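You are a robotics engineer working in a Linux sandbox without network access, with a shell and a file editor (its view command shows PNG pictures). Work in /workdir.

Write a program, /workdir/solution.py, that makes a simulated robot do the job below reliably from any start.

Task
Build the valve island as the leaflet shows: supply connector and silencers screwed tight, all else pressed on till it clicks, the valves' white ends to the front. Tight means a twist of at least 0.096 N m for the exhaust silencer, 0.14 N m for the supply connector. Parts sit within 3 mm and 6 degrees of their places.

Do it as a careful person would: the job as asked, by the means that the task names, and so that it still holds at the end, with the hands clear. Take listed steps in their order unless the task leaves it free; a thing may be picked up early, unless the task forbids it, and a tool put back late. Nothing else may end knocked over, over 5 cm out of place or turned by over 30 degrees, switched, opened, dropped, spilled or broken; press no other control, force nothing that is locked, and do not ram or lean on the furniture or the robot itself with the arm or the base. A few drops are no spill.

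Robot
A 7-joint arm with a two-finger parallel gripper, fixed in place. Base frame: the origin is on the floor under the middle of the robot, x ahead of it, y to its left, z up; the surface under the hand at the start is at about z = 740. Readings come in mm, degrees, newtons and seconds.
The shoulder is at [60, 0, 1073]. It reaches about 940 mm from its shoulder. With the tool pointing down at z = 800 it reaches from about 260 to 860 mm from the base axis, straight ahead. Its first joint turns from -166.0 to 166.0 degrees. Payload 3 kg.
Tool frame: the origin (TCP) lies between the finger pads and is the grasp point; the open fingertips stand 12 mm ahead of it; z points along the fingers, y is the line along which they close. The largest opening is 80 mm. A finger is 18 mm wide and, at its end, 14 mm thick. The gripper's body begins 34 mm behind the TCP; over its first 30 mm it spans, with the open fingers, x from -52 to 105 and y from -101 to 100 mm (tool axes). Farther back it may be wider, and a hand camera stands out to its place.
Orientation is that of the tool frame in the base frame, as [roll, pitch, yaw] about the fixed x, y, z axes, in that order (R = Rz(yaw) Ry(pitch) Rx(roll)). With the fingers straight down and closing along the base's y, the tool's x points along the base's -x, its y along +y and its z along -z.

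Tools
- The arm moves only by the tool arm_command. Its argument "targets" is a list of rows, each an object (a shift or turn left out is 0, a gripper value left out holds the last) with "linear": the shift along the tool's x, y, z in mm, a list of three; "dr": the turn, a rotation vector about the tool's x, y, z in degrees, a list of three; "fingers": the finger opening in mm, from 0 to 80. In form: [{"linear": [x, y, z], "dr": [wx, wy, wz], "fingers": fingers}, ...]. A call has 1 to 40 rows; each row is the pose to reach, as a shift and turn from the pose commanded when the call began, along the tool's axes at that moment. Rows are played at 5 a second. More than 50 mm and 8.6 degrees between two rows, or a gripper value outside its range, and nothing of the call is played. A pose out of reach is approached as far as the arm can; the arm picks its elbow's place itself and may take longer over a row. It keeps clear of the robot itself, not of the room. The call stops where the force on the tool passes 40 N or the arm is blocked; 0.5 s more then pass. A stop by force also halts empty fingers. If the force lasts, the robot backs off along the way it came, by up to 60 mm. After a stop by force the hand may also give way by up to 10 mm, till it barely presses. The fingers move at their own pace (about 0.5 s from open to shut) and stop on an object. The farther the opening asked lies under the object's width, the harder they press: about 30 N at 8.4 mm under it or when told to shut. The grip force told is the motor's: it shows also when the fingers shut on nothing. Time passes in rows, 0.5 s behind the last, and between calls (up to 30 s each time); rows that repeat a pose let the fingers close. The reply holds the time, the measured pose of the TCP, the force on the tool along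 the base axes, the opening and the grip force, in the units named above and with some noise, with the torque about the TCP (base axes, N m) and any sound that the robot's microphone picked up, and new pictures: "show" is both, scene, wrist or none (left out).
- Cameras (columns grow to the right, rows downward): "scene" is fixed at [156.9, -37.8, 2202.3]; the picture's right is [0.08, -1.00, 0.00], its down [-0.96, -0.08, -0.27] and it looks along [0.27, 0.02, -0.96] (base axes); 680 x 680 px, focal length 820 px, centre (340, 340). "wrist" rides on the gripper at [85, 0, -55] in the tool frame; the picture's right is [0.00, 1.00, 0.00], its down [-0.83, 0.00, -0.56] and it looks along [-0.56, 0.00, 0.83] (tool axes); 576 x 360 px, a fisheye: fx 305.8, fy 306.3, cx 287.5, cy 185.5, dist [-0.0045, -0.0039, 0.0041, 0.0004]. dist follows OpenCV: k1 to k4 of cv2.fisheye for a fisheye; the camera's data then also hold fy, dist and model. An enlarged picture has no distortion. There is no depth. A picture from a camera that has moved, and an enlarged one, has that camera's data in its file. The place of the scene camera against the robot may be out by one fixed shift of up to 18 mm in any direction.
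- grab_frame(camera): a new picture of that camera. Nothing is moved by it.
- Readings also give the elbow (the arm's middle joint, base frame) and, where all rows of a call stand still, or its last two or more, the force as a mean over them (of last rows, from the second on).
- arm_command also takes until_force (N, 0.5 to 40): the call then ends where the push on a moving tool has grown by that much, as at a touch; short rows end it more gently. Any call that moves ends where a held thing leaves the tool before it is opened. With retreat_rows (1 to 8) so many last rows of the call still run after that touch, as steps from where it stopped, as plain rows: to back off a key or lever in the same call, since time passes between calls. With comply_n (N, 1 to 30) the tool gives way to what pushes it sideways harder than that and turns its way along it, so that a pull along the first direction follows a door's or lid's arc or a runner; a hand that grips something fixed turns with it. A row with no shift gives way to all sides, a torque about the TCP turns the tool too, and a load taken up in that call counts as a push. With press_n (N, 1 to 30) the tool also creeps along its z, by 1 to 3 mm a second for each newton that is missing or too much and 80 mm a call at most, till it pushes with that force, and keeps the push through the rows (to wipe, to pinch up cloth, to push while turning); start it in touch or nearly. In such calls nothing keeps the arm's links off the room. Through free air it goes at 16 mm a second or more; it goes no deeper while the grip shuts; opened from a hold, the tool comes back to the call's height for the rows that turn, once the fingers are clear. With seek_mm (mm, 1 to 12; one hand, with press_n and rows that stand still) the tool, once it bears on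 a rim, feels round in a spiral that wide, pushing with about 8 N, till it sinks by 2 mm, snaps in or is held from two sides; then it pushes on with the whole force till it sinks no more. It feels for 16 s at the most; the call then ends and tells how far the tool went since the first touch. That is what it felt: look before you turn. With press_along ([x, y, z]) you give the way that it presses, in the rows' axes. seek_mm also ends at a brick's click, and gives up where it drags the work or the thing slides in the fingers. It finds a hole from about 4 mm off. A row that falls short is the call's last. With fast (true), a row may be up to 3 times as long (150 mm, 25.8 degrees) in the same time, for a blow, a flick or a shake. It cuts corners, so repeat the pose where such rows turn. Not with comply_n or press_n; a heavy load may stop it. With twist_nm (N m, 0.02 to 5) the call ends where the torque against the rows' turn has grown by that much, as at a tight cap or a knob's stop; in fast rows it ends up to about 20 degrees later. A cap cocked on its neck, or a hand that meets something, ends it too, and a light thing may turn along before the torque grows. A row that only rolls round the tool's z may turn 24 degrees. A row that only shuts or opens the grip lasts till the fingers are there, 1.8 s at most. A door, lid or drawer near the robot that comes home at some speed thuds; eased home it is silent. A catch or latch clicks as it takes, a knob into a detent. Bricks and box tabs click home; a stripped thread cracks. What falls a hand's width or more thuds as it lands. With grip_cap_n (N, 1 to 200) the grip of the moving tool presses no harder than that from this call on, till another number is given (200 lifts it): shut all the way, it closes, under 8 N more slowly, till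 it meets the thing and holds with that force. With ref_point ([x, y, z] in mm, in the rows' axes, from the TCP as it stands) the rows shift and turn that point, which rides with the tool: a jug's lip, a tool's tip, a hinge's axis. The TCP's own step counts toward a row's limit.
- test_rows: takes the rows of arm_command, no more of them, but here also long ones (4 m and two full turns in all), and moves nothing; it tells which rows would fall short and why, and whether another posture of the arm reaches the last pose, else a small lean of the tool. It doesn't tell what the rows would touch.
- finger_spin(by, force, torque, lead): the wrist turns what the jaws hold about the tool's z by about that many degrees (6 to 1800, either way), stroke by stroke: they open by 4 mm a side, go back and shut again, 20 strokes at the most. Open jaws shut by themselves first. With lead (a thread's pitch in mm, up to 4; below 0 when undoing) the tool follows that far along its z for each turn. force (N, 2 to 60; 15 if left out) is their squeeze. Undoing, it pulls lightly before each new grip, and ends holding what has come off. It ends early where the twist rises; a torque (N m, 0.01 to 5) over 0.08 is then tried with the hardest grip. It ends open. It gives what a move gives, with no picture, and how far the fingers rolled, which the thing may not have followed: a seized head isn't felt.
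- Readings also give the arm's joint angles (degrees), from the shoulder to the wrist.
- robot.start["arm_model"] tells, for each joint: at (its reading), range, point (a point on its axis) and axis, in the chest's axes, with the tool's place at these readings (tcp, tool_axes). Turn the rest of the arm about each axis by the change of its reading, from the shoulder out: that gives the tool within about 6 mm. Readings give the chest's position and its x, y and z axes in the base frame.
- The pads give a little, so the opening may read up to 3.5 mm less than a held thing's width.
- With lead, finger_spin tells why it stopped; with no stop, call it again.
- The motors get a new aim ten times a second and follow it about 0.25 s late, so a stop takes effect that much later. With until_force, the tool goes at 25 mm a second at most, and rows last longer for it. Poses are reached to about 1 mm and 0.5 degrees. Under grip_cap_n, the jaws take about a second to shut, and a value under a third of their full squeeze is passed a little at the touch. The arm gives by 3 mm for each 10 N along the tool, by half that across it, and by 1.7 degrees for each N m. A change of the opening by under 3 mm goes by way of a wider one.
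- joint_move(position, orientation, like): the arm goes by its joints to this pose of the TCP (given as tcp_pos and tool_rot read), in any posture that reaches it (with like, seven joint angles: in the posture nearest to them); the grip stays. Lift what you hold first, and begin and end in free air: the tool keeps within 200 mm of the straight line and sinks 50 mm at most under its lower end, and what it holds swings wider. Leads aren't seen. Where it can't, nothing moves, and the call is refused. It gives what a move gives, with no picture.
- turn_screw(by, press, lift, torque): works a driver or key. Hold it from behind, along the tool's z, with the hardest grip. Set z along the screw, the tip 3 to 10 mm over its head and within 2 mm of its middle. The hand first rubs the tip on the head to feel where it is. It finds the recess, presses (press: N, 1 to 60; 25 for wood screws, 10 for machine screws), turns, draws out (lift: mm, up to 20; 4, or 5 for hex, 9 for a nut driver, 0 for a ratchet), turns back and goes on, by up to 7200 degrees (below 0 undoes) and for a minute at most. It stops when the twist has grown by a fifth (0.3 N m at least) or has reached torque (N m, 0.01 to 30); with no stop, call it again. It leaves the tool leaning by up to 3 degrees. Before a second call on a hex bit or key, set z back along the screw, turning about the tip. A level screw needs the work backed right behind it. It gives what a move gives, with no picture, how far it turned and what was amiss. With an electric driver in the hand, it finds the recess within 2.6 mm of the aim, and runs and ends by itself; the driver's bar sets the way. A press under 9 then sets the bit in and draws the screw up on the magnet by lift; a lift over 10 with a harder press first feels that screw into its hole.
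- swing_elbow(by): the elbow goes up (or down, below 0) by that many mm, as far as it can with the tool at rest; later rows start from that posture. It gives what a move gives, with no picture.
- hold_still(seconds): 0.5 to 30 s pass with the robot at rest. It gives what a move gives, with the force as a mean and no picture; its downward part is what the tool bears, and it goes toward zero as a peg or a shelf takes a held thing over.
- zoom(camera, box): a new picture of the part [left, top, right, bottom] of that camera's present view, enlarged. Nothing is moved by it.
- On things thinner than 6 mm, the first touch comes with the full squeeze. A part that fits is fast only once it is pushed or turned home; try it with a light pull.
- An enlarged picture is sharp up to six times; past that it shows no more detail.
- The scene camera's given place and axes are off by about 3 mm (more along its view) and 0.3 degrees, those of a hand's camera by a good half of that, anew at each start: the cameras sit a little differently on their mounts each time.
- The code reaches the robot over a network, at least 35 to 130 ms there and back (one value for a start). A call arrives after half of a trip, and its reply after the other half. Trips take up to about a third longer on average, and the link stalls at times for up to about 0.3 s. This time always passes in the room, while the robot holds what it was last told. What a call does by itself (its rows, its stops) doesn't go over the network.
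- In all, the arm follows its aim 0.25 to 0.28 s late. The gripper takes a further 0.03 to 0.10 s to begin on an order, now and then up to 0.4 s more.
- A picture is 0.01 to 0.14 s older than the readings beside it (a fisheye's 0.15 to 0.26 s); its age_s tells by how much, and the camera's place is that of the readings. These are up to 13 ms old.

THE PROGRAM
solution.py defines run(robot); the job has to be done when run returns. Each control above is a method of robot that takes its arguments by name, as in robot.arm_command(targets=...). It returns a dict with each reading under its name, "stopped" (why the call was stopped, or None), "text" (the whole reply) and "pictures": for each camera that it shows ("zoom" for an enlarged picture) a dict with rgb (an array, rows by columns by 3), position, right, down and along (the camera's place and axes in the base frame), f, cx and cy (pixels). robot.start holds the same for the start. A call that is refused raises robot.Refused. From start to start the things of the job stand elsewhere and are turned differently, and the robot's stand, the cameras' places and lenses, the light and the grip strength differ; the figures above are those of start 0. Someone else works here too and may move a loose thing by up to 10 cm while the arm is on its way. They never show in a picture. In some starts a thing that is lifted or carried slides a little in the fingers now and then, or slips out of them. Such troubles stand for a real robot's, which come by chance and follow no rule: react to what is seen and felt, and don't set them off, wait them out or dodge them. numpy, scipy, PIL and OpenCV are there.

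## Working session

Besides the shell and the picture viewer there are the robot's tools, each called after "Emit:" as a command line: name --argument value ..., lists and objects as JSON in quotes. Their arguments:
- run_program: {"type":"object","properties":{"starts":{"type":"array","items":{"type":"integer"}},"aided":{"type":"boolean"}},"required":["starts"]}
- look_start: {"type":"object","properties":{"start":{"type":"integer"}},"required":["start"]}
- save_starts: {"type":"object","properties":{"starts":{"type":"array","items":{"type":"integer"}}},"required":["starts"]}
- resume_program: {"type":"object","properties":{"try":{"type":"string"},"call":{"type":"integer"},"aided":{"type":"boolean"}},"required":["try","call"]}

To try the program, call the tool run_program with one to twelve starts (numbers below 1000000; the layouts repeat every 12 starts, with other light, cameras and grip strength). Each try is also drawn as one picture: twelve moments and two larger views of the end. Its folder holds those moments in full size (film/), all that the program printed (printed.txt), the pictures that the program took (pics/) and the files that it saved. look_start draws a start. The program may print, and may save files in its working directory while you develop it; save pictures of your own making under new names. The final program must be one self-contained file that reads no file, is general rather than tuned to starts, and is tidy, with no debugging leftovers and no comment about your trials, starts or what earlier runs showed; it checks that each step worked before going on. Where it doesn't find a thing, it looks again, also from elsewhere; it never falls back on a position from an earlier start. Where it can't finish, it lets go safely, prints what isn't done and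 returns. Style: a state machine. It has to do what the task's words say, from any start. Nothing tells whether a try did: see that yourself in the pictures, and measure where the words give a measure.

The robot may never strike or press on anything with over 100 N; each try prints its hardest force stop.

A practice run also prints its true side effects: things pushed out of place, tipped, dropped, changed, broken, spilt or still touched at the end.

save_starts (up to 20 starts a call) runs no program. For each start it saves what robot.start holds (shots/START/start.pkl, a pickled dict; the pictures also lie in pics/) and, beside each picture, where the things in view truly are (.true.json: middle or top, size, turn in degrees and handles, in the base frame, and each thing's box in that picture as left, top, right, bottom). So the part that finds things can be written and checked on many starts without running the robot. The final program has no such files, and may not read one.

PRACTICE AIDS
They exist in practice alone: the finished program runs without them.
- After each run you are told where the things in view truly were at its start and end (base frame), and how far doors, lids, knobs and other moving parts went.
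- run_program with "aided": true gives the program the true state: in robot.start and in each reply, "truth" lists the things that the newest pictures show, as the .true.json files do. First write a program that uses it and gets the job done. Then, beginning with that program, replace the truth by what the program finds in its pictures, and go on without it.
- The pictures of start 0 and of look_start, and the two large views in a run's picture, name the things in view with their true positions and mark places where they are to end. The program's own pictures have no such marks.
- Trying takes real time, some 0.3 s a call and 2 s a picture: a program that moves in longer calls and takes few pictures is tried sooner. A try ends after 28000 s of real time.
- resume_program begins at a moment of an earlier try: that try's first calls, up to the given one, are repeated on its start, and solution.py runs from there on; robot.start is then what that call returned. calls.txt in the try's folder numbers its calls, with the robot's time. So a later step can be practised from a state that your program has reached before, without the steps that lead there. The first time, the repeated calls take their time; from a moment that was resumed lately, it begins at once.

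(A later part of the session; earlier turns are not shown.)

View /workdir/runs/010_start24/film.png

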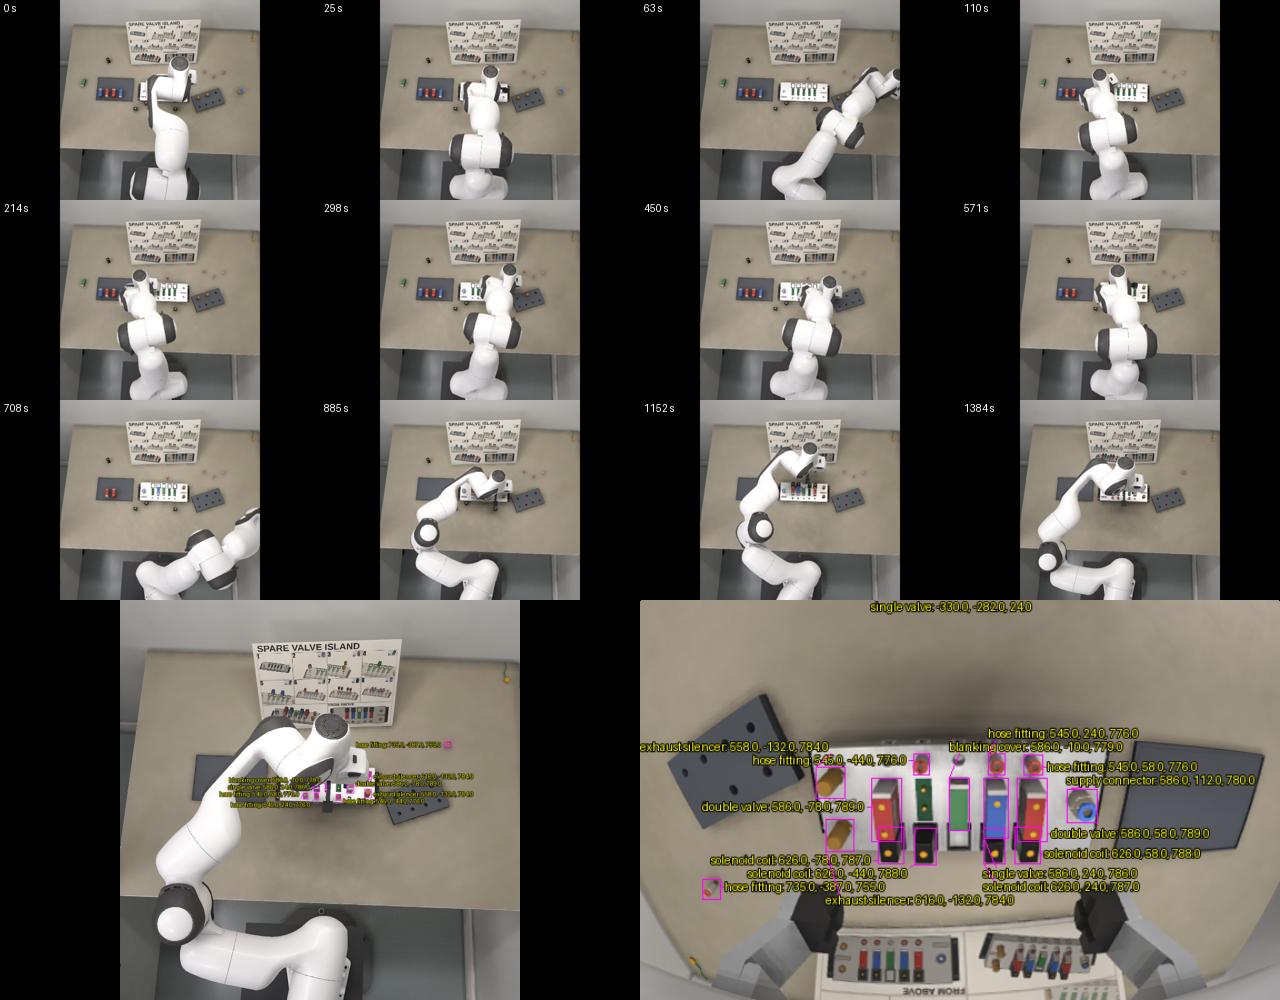

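```bash
cd /workdir; wc -l dev/src/*.py dev/dbg.py; cat dev/src/10_geo.py dev/src/20_parts.py dev/src/30_cam.py
```

```text
   85 dev/src/10_geo.py
  121 dev/src/20_parts.py
  102 dev/src/30_cam.py
   97 dev/src/35_man.py
  199 dev/src/40_see.py
  190 dev/src/45_room.py
  103 dev/src/50_arm.py
  163 dev/src/60_plan.py
  374 dev/src/80_job.py
   72 dev/dbg.py
 1506 total
import itertools
import math
from dataclasses import dataclass

import cv2
import numpy as np
from numpy.linalg import inv, norm
from scipy.ndimage import map_coordinates
from scipy.optimize import least_squares
from scipy.spatial import ConvexHull
from scipy.spatial.transform import Rotation


# ---------------------------------------------------------------- poses (4 x 4 matrices; mm and degrees)

def shift(x=0.0, y=0.0, z=0.0):
    pose = np.eye(4)
    pose[:3, 3] = x, y, z
    return pose


def turn(x=0.0, y=0.0, z=0.0):
    """The turn by this rotation vector."""
    pose = np.eye(4)
    pose[:3, :3] = cv2.Rodrigues(np.radians(np.array([x, y, z], float)))[0]
    return pose


def nudge(six):
    return shift(*six[:3]) @ turn(*six[3:])


def rotvec(pose):
    return Rotation.from_matrix(pose[:3, :3]).as_rotvec(degrees=True)


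def moved(pose, points):
    return np.asarray(points, float) @ pose[:3, :3].T + pose[:3, 3]


def placed(pose, point):
    """The same attitude at another point."""
    pose = pose.copy()
    pose[:3, 3] = point
    return pose


def unit(vectors):
    return vectors / np.maximum(norm(vectors, axis=-1, keepdims=True), 1e-9)


def angle(a, b):
    return math.degrees(math.acos(np.clip(unit(np.asarray(a, float)) @ unit(np.asarray(b, float)), -1, 1)))


def bearing(vector):
    return math.degrees(math.atan2(vector[1], vector[0]))


def wrap(degrees, middle=0.0):
    return (degrees - middle + 180) % 360 - 180 + middle


def swing(a, b):
    """The least turn that takes direction a to direction b."""
    axis = np.cross(a, b)
    if norm(axis) < 1e-6:
        axis = np.cross(a, [0.6, 0.8, 0.0])
    return turn(*unit(axis) * angle(a, b))


UP = np.array([0.0, 0.0, 1.0])
DOWN = np.diag([-1.0, 1.0, -1.0, 1.0])


def tool_at(point, heading, lean=0.0):
    """Fingers down, the camera looking along the heading; a positive lean raises the camera."""
    return shift(*point) @ turn(z=heading) @ DOWN @ turn(y=lean)


def split(tool):
    """A tool's attitude as its slant (a level rotation vector) and its heading."""
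    slant = swing(-UP, tool[:3, 2])
    return rotvec(slant), bearing(-(slant.T @ tool)[:3, 0])



# ---------------------------------------------------------------- the parts

class Solid:
    """A convex piece of one colour, with points strung along its edges."""

    def __init__(self, colour, corners):
        hull = ConvexHull(corners)
        self.colour, self.corners = colour, np.array(corners, float)
        self.planes = np.unique(hull.equations.round(5), axis=0)
        edges = []
        for face, others in enumerate(hull.neighbors):
            for k, other in enumerate(others):
                normals = hull.equations[[face, other], :3]
                if other > face and normals[0] @ normals[1] < 0.9999:
                    a, b = self.corners[np.delete(hull.simplices[face], k)]
                    count = int(norm(b - a) / 1.5 + 0.5)
                    edges += [[a + (b - a) * (i + 0.5) / count, unit(b - a), *normals] for i in range(count)]
        self.edges = np.array(edges)

    def hides(self, points, eye):
        """Which of the points lie behind this piece."""
        above = points @ self.planes[:, :3].T + self.planes[:, 3] + 0.15
        rate = (eye - points) @ self.planes[:, :3].T
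        share = -above / np.where(abs(rate) < 1e-9, 1e-9, rate)
        return np.where(rate < -1e-9, share, 0).max(1) < np.where(rate >= -1e-9, share, 1).min(1)


def block(colour, back, front, width, height, bevel=0.5):
    spans = np.array([[back, front], [-width / 2, width / 2], [0, height]], float)
    return Solid(colour, [corner for axis in np.eye(3) for corner in
                          itertools.product(*spans + np.outer(1 - axis, [bevel, -bevel]))])


def drum(colour, *rings, sides=24, x=0.0):
    """A round or six-sided piece through rings given as (height, diameter)."""
    turns = np.arange(sides) * 2 * math.pi / sides
    return Solid(colour, [[x + d / 2 * math.cos(t), d / 2 * math.sin(t), z] for z, d in rings for t in turns])


def slab(colour, height, *dots):
    return [block('white', -24, -18.9, 18, height - 0.2), block(colour, -18.9, 24, 18, height - 0.2),
            *(drum('yellow', (height - 0.2, 5.9), (height + 0.7, 5.9), sides=12, x=x) for x in dots)]


@dataclass(eq=False)
class Kind:
    """A kind of part. Its frame lies at its foot, z up; a white end is toward -x."""
    name: str
    colour: str
    height: float
    symmetry: int           # the turn about z after which it looks the same; 0 for any
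    pieces: list
    patch: tuple            # the least and the most of its colour that a picture shows (square mm)
    grip: float             # the TCP's height over its foot when held
    flank: tuple            # from where to where over its foot the pads may lie
    faces: list             # how it can be gripped: the tool's headings, the width, the face's half breadth
    entry: float            # the foot's height over the manifold where it first can touch
    twist: float = 0.0      # the torque to screw it tight with (N m); 0 if it is pressed on

    def __post_init__(self):
        self.corners = np.concatenate([piece.corners for piece in self.pieces])
        self.centre = np.array([0, 0, self.height / 2])
        self.boxy = self.symmetry >= 180

    def attitudes(self):
        """The ways in which it can rest, in groups, the likeliest first."""
        def spun(rests, span=360):
            return [turn(z=yaw) @ rest for rest in rests for yaw in range(0, max(span, 1), 15)]
        sides = [turn(x=90), turn(y=90)] if self.boxy else [turn(x=90)]
        if self.symmetry < 360:
            return [spun([turn()], self.symmetry), spun(sides) + spun([turn(x=180)], self.symmetry)]
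        return [spun([turn()]), spun([turn(x=22), turn(x=-22), turn(y=18), turn(y=-18)]),
                spun(sides + [turn(x=-90), turn(y=-90), turn(x=180)])]


ALL_ROUND = range(0, 360, 15)
SLAB_FACES = [((0, 180), 18, 23), ((90, 270), 48, 8)]
CONNECTOR = Kind('supply connector', 'blue', 40, 60, [
    drum('metal', (0, 11), (1.5, 13), (10, 13)), drum('metal', (10, 26.6), (28, 26.6), sides=6),
    drum('metal', (28, 20), (36, 20)), drum('blue', (36, 19), (39.4, 19), (40, 18))],
    patch=(35, 700), grip=26, flank=(10, 28), faces=[(range(0, 360, 60), 23, 5)], entry=0, twist=0.2)
SILENCER = Kind('exhaust silencer', 'brown', 45, 60, [
    drum('metal', (0, 10), (9, 10)), drum('brown', (9.4, 19.8), (15, 19.8), sides=6),
    drum('brown', (15, 18), (42.6, 18), (45, 14.4))],
    patch=(150, 3000), grip=34, flank=(16, 42), faces=[(ALL_ROUND, 18, 0)], entry=0, twist=0.14)
COVER = Kind('blanking cover', 'green', 18, 360, slab('green', 18),
             patch=(250, 3000), grip=20, flank=(1, 17), faces=SLAB_FACES, entry=6)
SINGLE = Kind('single valve', 'blue', 32, 360, slab('blue', 32, -11.5),
              patch=(480, 9000), grip=27, flank=(1, 31), faces=SLAB_FACES, entry=6)
DOUBLE = Kind('double valve', 'red', 38, 360, slab('red', 38, -11.5, 17),
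              patch=(400, 9000), grip=32, flank=(1, 37), faces=SLAB_FACES, entry=6)
COIL = Kind('solenoid coil', 'black', 34, 180, [
    block('black', -12, 12, 18, 33.4, 1.2), drum('yellow', (33.4, 6.9), (34.7, 6.9), sides=12)],
    patch=(220, 9000), grip=32, flank=(1, 32), faces=[((0, 180), 18, 10), ((90, 270), 24, 7)], entry=7)
FITTING = Kind('hose fitting', 'red', 31, 0, [
    drum('brown', (0, 7.7), (1, 8.7), (10, 8.7)), drum('white', (10, 14), (27.2, 14), (28, 13)),
    drum('red', (28, 13), (30.5, 13), (31, 12))],
    patch=(18, 400), grip=25, flank=(10, 30), faces=[(ALL_ROUND, 14, 0)], entry=0)
KINDS = [DOUBLE, SINGLE, COVER, SILENCER, COIL, CONNECTOR, FITTING]     # the larger of a colour first


class Thing:
    """A part at a pose; its score tells how well the pictures bear that out."""

    def __init__(self, kind, pose, score=1.0):
        self.kind, self.pose, self.score = kind, pose, score
        self.failures = 0

    @property
    def centre(self):
        return moved(self.pose, self.kind.centre)

    @property
    def tilt(self):
        return angle(self.pose[:3, 2], UP)

    @property
    def lowest(self):
        return moved(self.pose, self.kind.corners)[:, 2].min()

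# ---------------------------------------------------------------- pictures

MOUNT = shift(85, 0, -55) @ turn(y=-34.2) @ turn(z=90)      # the hand camera in the tool frame
FRAME, FRAME_MIDDLE, FRAME_FOCUS = (576, 360), np.array([287.5, 185.5]), 306.0


def ramp(values, zero, one):
    return np.clip((values - zero) / (one - zero), 0, 1)


def fingers(gap):
    """The two fingers' pads and shanks, in the tool frame."""
    def piece(side, *rings):
        return Solid('', [[x, side * (gap / 2 + y), z] for z, half, near, far in rings
                          for x in (-half, half) for y in (near, far)])
    return [piece(side, *rings) for side in (-1, 1) for rings in (
        [(12.5, 9.5, -0.3, 13), (-9, 9.5, -0.3, 17)], [(-8, 10, 2, 17), (-24, 11, 9, 29), (-40, 12, 9, 29)])]


class View:
    """One enlarged picture of the hand camera, with the tool's pose and opening at that time."""

    def __init__(self, picture, tool, gap, mount):
        self.rgb = picture['rgb']
        self.focus = picture['f']
        self.middle = np.array([picture['cx'], picture['cy']]) - 0.5
        self.tool, self.gap = tool, gap
        self.remount(mount)

    def remount(self, mount):
        self.camera = self.tool @ mount
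        self.eye = self.camera[:3, 3]

    def develop(self, table):
        """Tells how much each pixel is of each colour, judged against the table's colour."""
        self.level = cv2.GaussianBlur(self.rgb.astype(np.float32), (0, 0), 0.7) / np.float32(table)
        log = np.log(self.level + 0.05)
        red, blue, light = log[..., 0] - log[..., 1], log[..., 2] - log[..., 1], self.level.max(2)
        plain = ramp(abs(red), 0.25, 0.15)
        self.colour = {
            'red': ramp(red, 0.3, 0.55) * ramp(blue, -0.6, -0.4),
            'blue': ramp(blue, 0.25, 0.45) * ramp(red, 0.25, 0.05),
            'green': ramp(red, -0.18, -0.35) * ramp(blue, 0.1, -0.05),
            'brown': ramp(blue, -0.18, -0.35) * ramp(red, 0.0, 0.1) * ramp(red, 0.5, 0.35),
            'yellow': ramp(blue, -0.3, -0.6) * ramp(light, 0.4, 0.6),
            'black': plain * ramp(light, 0.48, 0.3) * ramp(blue, 0.19, 0.12) * ramp(blue, -0.3, -0.15),
            'white': plain * ramp(light, 0.45, 0.65) * ramp(blue, 0.03, 0.06) * ramp(blue, 0.18, 0.14),
            'slate': plain * ramp(light, 0.9, 0.75) * ramp(blue, 0.11, 0.15) * ramp(blue, 0.3, 0.25)}
        self.clear = 1 - self.cover([moved(self.tool, piece.corners) for piece in fingers(self.gap)], 3)
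        return self

    def cover(self, hulls, grow=0):
        """The mask of these convex bodies, each given by its corners."""
        mask = np.zeros(self.rgb.shape[:2], np.uint8)
        for corners in hulls:
            if self.depth(corners).max() > 0:
                outline = np.clip(self.project(corners), -3e4, 3e4).round().astype(np.int32)
                cv2.fillConvexPoly(mask, cv2.convexHull(outline), 1)
        return cv2.dilate(mask, np.ones((2 * grow + 1,) * 2))

    def scale(self, point):
        """Pixels to the mm at this point."""
        return self.focus / max(self.depth(point), 1.0)

    def sees(self, point, radius=0.0):
        pixel = self.project(point)
        return bool(self.depth(point) > 20 and self.shows(pixel, radius * self.scale(point))
                    and self.clear[int(pixel[1]), int(pixel[0])])

    def depth(self, points):
        return (np.asarray(points, float) - self.eye) @ self.camera[:3, 2]

    def project(self, points):
        local = (np.asarray(points, float) - self.eye) @ self.camera[:3, :3]
        return local[..., :2] / np.maximum(local[..., 2:], 1.0) * self.focus + self.middle

    def onto(self, pixels, height):
        """Where the rays through these pixels meet a level plane."""
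        flat = (np.asarray(pixels, float) - self.middle) / self.focus
        rays = np.concatenate([flat, np.ones_like(flat[..., :1])], -1) @ self.camera[:3, :3].T
        return self.eye + rays * (height - self.eye[2]) / np.minimum(rays[..., 2:], -1e-3)

    def shows(self, pixels, border=0):
        return ((pixels >= border) & (pixels <= np.array(self.rgb.shape[1::-1]) - 1 - border)).all(-1)


def sample(image, pixels):
    """The image's values at these pixels (any array of x, y pairs)."""
    flat = pixels.reshape(-1, pixels.shape[-2], 2).astype(np.float32)
    values = cv2.remap(image, flat[..., 0], flat[..., 1], cv2.INTER_LINEAR, borderMode=cv2.BORDER_REPLICATE)
    return values.reshape(pixels.shape[:-1] + image.shape[2:])


def zoom_box(tool, point, radius):
    """The square of the fisheye frame that holds a ball round the point."""
    local = moved(inv(tool @ MOUNT), point)
    centre = FRAME_MIDDLE + unit(local[:2]) * math.radians(angle(local, UP)) * FRAME_FOCUS
    half = np.clip(FRAME_FOCUS * math.atan(radius / norm(local)), 44, FRAME[1] / 2)
    centre = np.clip(centre, half, np.array(FRAME) - half)
    return [int(round(v)) for v in (*(centre - half), *(centre + half))]
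```

```bash
cd /workdir; cat dev/src/35_man.py dev/src/40_see.py
```

```text
# ---------------------------------------------------------------- finding the manifold

PITCH, PAD = 34.0, np.array([46.0, 16.0])
STATIONS = [2 * PITCH, PITCH, 0.0, -PITCH, -2 * PITCH]      # across the manifold, stations 1 to 5
DECK = 30.0                                                 # the manifold's top over the table


def greenness(view):
    rgb = cv2.GaussianBlur(view.rgb.astype(np.float32), (0, 0), 0.7)
    return (rgb[..., 1] - np.maximum(rgb[..., 0], rgb[..., 2] * 0.9)) / (rgb[..., 1] + 8)


def spot_manifold(view, height):
    """The manifold's pose from its row of green seals and the dark sockets behind them, or None.

    Its frame lies on the middle seal, x to the back and y to the supply port."""
    green = (greenness(view) > 0.2).astype(np.uint8)
    grey = view.rgb.astype(np.float32).mean(2)
    count, _, stats, centres = cv2.connectedComponentsWithStats(green)
    blobs = [view.onto(centres[k], height) for k in range(1, count) if stats[k, 4] > 60]
    inside = np.array([[x, y + side, 0] for y in STATIONS for x in (-18, 0, 19) for side in (-5, 5)])
    beside = np.array([[x, y + side, 0] for y in STATIONS for x in (-18, 0, 19) for side in (-15, 15)])
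    sockets = np.array([[x, y + side, 4] for y in STATIONS for x in (33, 40, 47) for side in (-11, 11)])
    best, found = 0.7, None
    for a, b in itertools.permutations(blobs, 2):
        steps = round(norm(b - a) / PITCH)
        if not 2 <= steps <= 4 or abs(norm(b - a) / steps - PITCH) > 3:
            continue
        for first in range(5 - steps):
            pose = shift(*(a + b) / 2) @ turn(z=bearing(b - a) - 90) @ shift(y=(2 - first - steps / 2) * PITCH)
            seen = [view.project(moved(pose, points)) for points in (inside, beside, sockets, sockets * [-1, 1, 1])]
            if not view.shows(seen[0]).all():
                continue
            score = sample(green, seen[0]).mean() - sample(green, seen[1]).mean()
            if score > best and sample(grey, seen[2]).mean() < sample(grey, seen[3]).mean():
                best, found = score, pose
    return found


def seal_outline():
    """Points on the seals' edges and the outward directions there, in the manifold's frame."""
    points, normals = [], []
    for y, side in itertools.product(STATIONS, (-1, 1)):
        for t in np.linspace(-0.42, 0.42, 8):
            points.append([t * PAD[0], y + side * PAD[1] / 2, 0])
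            normals.append([0, side, 0])
        for t in np.linspace(-0.35, 0.35, 5):
            points.append([side * PAD[0] / 2, y + t * PAD[1], 0])
            normals.append([side, 0, 0])
    return np.array(points), np.array(normals, float)


def seal_edges(view, points, normals, reach):
    """Where the picture shows those edges: which were found, their pixels and their normals."""
    pixels = view.project(points)
    along = unit(view.project(points + 0.1 * np.cross(normals, UP)) - pixels)
    across = along[:, ::-1] * [1, -1]
    across *= np.sign(((view.project(points + 0.1 * normals) - pixels) * across).sum(1))[:, None]
    steps = np.arange(-reach, reach + 0.1, 0.25)
    lines = pixels[:, None] + across[:, None] * steps[:, None]
    level = cv2.GaussianBlur(view.rgb.astype(np.float32).mean(2), (0, 0), 0.8)
    rise = np.gradient(map_coordinates(level, [lines[..., 1], lines[..., 0]], mode='nearest'), axis=1)
    green = sample(greenness(view), np.stack([lines - 3 * across[:, None], lines + 3 * across[:, None]]))
    rise *= (green[0] > 0.15) & (green[1] < 0.15)
    peak = rise.argmax(1)
    good = view.shows(lines, 3).all(1) & (rise.max(1) > 0.8) & (peak > 0) & (peak < len(steps) - 1)
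    return good, pixels + across * steps[peak, None], across


def calibrate(views, manifold, felt=False):
    """Fits the camera's mount and the manifold's pose to the seals' edges in all views.

    Returns both and the median miss in pixels. A height that was felt is kept."""
    points, normals = seal_outline()
    priors = np.array([0.1, 0.1, 0.1, 0.3, 0.3, 0.3, 0.01, 0.01, 100 if felt else 0.01, 0.01, 0.01])

    def unpack(x):
        for view in views:
            view.remount(MOUNT @ nudge(x[:6]))
        pose = manifold @ shift(*x[6:9]) @ turn(z=x[9])
        return pose, moved(pose, points + normals * x[10])

    def misses(x):
        world = unpack(x)[1]
        return np.concatenate([((view.project(world) - pixels) * across).sum(1)[good]
                               for view, (good, pixels, across) in zip(views, edges)] + [x * priors])

    x = np.zeros(11)
    for reach in (18, 12, 6, 3, 3):
        pose, world = unpack(x)
        edges = [seal_edges(view, world, normals @ pose[:3, :3].T, reach) for view in views]
        fit = least_squares(misses, x, loss='cauchy', f_scale=reach / 8)
        x = fit.x
    enough = sum(good.sum() > 30 for good, _, _ in edges) >= 3
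    return MOUNT @ nudge(x[:6]), unpack(x)[0], np.median(abs(fit.fun)) if enough else math.inf



# ---------------------------------------------------------------- finding parts

def outline(kind, eye):
    """The points of a part's pieces that an eye (in the part's frame) sees on their outlines."""
    found = []
    for piece in kind.pieces:
        facing = ((eye - piece.edges[:, :1]) * piece.edges[:, 2:]).sum(2) > 0
        creased = ((piece.edges[:, 2] * piece.edges[:, 3]).sum(1) < 0.6) & (piece.colour == 'metal')
        edges = piece.edges[(facing[:, 0] != facing[:, 1]) | creased & facing[:, 0]]
        for other in kind.pieces:
            if other is not piece:
                edges = edges[~other.hides(edges[:, 0], eye)]
        if len(edges):
            found.append((piece, edges))
    return found


def find_edges(view, kind, pose, reach):
    """Looks across the part's outlines for its edges, so many pixels either way.

    Returns the outline's points, the pixels found for them, the normals there and how sure each is."""
    steps = np.arange(-reach - 3, reach + 3.1, 0.5)
    rows = [np.zeros((0, 8))]
    for piece, edges in outline(kind, moved(inv(pose), view.eye)):
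        pixels = view.project(moved(pose, edges[:, 0]))
        across = unit(view.project(moved(pose, edges[:, 0] + 0.1 * edges[:, 1])) - pixels)[:, ::-1] * [1, -1]
        across *= np.sign(((pixels - view.project(moved(pose, piece.corners.mean(0)))) * across).sum(1))[:, None]
        lines = pixels[:, None] + across[:, None] * steps[:, None]
        level = sample(view.level, lines)
        rise = norm(level[:, 2:] - level[:, :-2], axis=2)
        before, here, after = rise[:, 4:-6], rise[:, 5:-5], rise[:, 6:-4]
        merit = here / (here + 0.03) * (here >= before) * (here > after) / (1 + (steps[6:-6] / reach) ** 2)
        if piece.colour in view.colour:
            member = sample(view.colour[piece.colour], lines)
            inner, outer = (member[:, :-12] + member[:, 2:-10]) / 2, (member[:, 12:] + member[:, 10:-2]) / 2
            merit *= 0.1 + 0.9 * inner * (1 - 0.85 * outer)
        else:
            merit *= 0.4 * here / (here + 0.03)
        at = np.arange(len(lines)), merit.argmax(1)
        offset = steps[6:-6][at[1]] + 0.25 * (after - before)[at] / np.maximum((2 * here - after - before)[at], 1e-6)
        seen = view.shows(pixels, 4) & (sample(view.clear, lines[:, [4, len(steps) // 2, -5]]).min(1) > 0)
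        rows.append(np.column_stack([edges[:, 0], pixels + across * offset[:, None], across, merit[at]])[seen])
    rows = np.concatenate(rows)
    return rows[:, :3], rows[:, 3:5], rows[:, 5:7], rows[:, 7]


def fit_edges(views, kind, pose, slack, reaches=(5.0, 3.0, 1.5, 0.8), frame=None):
    """Moves the part till its outlines lie on the pictures' edges.

    The slack is how far (mm, degrees) it may well be off, along the axes of the frame (else the base's).
    Returns the pose and the mean sureness of the edges that then fit."""
    centre = moved(pose, kind.centre)
    frame = shift(*centre) if frame is None else frame
    within = inv(frame) @ pose
    slack, x, support = np.array(slack, float), np.zeros(6), 0.0

    def misses(x):
        moved_pose = frame @ nudge(x * slack) @ within
        return np.concatenate([((view.project(moved(moved_pose, points)) - pixels) * across).sum(1)
                               for view, (points, pixels, across, _) in zip(views, edges)])

    for reach in reaches:
        spans = [max(2, round(reach * view.scale(centre))) for view in views]
        edges = [find_edges(view, kind, frame @ nudge(x * slack) @ within, span) for view, span in zip(views, spans)]
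        sure = np.concatenate([found[3] for found in edges])
        widths = np.concatenate([np.full(len(found[3]), span / 3) for found, span in zip(edges, spans)])
        if len(sure) < 10:
            return pose, 0.0
        slopes = np.column_stack([(misses(x + 0.01 * step) - misses(x)) / 0.01 for step in np.eye(6)])
        for widen in (3, 2, 1.4, 1, 1):
            miss = misses(x)
            weights = sure / (1 + (miss / widths / widen) ** 2) ** 2 / (2 * widths) ** 2
            x -= np.linalg.solve((slopes.T * weights) @ slopes + np.eye(6), (slopes.T * weights) @ miss + x)
        support = np.mean(sure * (abs(misses(x)) < 1.5 * widths))
    return frame @ nudge(x * slack) @ within, support


def stencils(view, kind, pose, origin, zoom, size):
    """Masks of the part's colours as the view would show them, and a band round its own colour."""
    eye = moved(inv(pose), view.eye)
    axis = 0 if kind.symmetry == 360 else 2

    def order(piece):
        if piece.colour == 'yellow':
            return 1.0 if eye[2] > kind.height else -math.inf
        return -abs(eye[axis] - np.clip(eye[axis], piece.corners[:, axis].min(), piece.corners[:, axis].max()))

    names = sorted({piece.colour for piece in kind.pieces})
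    labels = np.zeros((size, size), np.uint8)
    for piece in sorted(kind.pieces, key=order):
        corners = ((view.project(moved(pose, piece.corners)) - origin) * zoom + size // 2) * 16
        cv2.fillConvexPoly(labels, cv2.convexHull(corners.astype(np.int32)), names.index(piece.colour) + 1, shift=4)
    masks = {name: np.float32(labels == k + 1) for k, name in enumerate(names) if name != 'metal'}
    inner = cv2.dilate(masks[kind.colour], np.ones((3, 3)))
    return masks, cv2.dilate(inner, cv2.getStructuringElement(cv2.MORPH_ELLIPSE, (7, 7))) - inner


class Matcher:
    """Scores how well a part's colours would fit one view, anywhere within a radius of a point."""
    GRAIN, SIZE = 0.8, 101      # mm to the pixel, and the stencils' width

    def __init__(self, view, kind, point, radius):
        self.view, self.kind = view, kind
        self.zoom = 1 / (self.GRAIN * view.scale(point))
        self.origin, self.half = view.project(point), self.SIZE // 2 + int(1.3 * radius / self.GRAIN)
        warp = np.column_stack([np.eye(2) * self.zoom, self.half - self.origin * self.zoom])
        self.maps = {name: cv2.warpAffine(view.colour[name] * view.clear, warp, (2 * self.half + 1,) * 2)
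                     for name in {piece.colour for piece in kind.pieces} - {'metal'}}

    def scores(self, pose, centres):
        """The fit of the part in this attitude, with its centre at each of these points."""
        middle = self.view.project(moved(pose, self.kind.centre))
        masks, band = stencils(self.view, self.kind, pose, middle, self.zoom, self.SIZE)
        areas = {name: mask.sum() for name, mask in masks.items() if mask.sum() > 3 and name != 'yellow'}
        if self.kind.colour not in areas:
            return np.zeros(centres.shape[:-1])
        total = sum(area ** 0.5 for area in areas.values())
        kernels = {name: masks[name] / (area ** 0.5 * total) for name, area in areas.items()}
        kernels[self.kind.colour] -= 0.7 * band / band.sum()
        if 'yellow' in masks:
            far = cv2.erode(1 - masks['yellow'], np.ones((3, 3))) * masks[self.kind.colour]
            kernels['yellow'] = 0.1 * masks['yellow'] / max(masks['yellow'].sum(), 20) - 0.004 * far
        fits = sum(cv2.matchTemplate(self.maps[name], np.float32(kernel), cv2.TM_CCORR)
                   for name, kernel in kernels.items())
        return sample(fits, (self.view.project(centres) - self.origin) * self.zoom + self.half - self.SIZE // 2)


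def likeness(views, thing):
    """How well the part's colours fit the views where it is said to be (0 to 1)."""
    return float(np.mean([Matcher(view, thing.kind, thing.centre, 2).scores(thing.pose, thing.centre[None])[0]
                          for view in views]))


def settle(views, kind, pose, table):
    """Refines a rough pose. A part that is all but level is taken to be so, and to rest on the table if it nearly does."""
    pose, support = fit_edges(views, kind, pose, [4, 4, 4, 8, 8, 8])
    rests = np.concatenate([np.eye(3), -np.eye(3)])
    down = pose[:3, :3] @ rests[(rests @ pose[2, :3]).argmax()]
    if angle(down, UP) < (2.5 if kind.boxy else 6):
        centre = moved(pose, kind.centre)
        pose = shift(*centre) @ swing(down, UP) @ shift(*-centre) @ pose
        above = Thing(kind, pose).lowest - table
        resting = abs(above) < 2
        pose, support = fit_edges(views, kind, shift(z=-above * resting) @ pose,
                                  [2, 2, 0.1 if resting else 2, 0.01, 0.01, 4], (1.5, 0.8))
    thing = Thing(kind, pose)
    thing.score = 0.6 * likeness(views, thing) + 0.6 * support
    return thing


def rough_poses(views, kind, point, radius, attitudes, places):
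    """The best fits of the part's colours among these attitudes, each at the centres that places gives for it."""
    matchers = [Matcher(view, kind, point, radius) for view in views]
    found = []
    for attitude in attitudes:
        pose = attitude @ shift(*-kind.centre)
        centres = places(pose)
        scores = sum(matcher.scores(shift(*point) @ pose, centres) for matcher in matchers) / len(views)
        scores -= 0.002 * (centres[..., 2] - centres[..., 2].min())
        found.append((scores.max(), shift(*centres.reshape(-1, 3)[scores.argmax()]) @ pose))
    found.sort(key=lambda entry: -entry[0])
    return [pose for score, pose in found[:5] if score > max(0.2, found[0][0] - 0.12)]


def locate(views, kind, point, table):
    """The likeliest pose of such a part near the point, as a Thing."""
    span = np.arange(-22, 22.1, 1.0)
    grid = np.stack(np.meshgrid(point[0] + span, point[1] + span, table + np.array([0, 5, 9, 18, DECK])), -1)
    grid = grid.reshape(len(span), -1, 3)
    best = Thing(kind, shift(*point), 0.0)
    for rank, attitudes in enumerate(kind.attitudes()):
        bar = best.score + 0.03 * (rank > 0)
        for pose in rough_poses(views, kind, point, 37, attitudes, lambda rest: grid - UP * Thing(kind, rest).lowest):
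            thing = settle(views, kind, pose, table)
            if thing.score > max(bar, best.score) and thing.lowest > table - 5:
                best = thing
        if best.score > 0.8:
            break
    return best


def locate_held(view, kind, held):
    """Where in the fingers a part is now that was held like this (its pose in the tool frame), as a Thing."""
    centre = moved(held, kind.centre)
    span = np.arange(-14, 14.1, 0.7)
    grid = moved(view.tool, centre + np.stack(np.meshgrid(span / 3, 0.0, span), -1)[0])
    attitudes = [placed(view.tool @ turn(y=tip) @ held, 0) for tip in range(-40, 41, 8)]
    starts = [view.tool @ held]
    best = Thing(kind, held, 0.0)
    for _ in range(2):
        for start in starts:
            pose, support = fit_edges([view], kind, start, [2, 0.3, 2, 0.7, 5, 0.7], (3.0, 1.5, 0.8, 0.6), view.tool)
            score = 0.6 * likeness([view], Thing(kind, pose)) + 0.6 * support
            if score > best.score + 0.02:
                best = Thing(kind, inv(view.tool) @ pose, score)
        starts = rough_poses([view], kind, moved(view.tool, centre), 20, attitudes, lambda _: grid)[:3]
    return best
```

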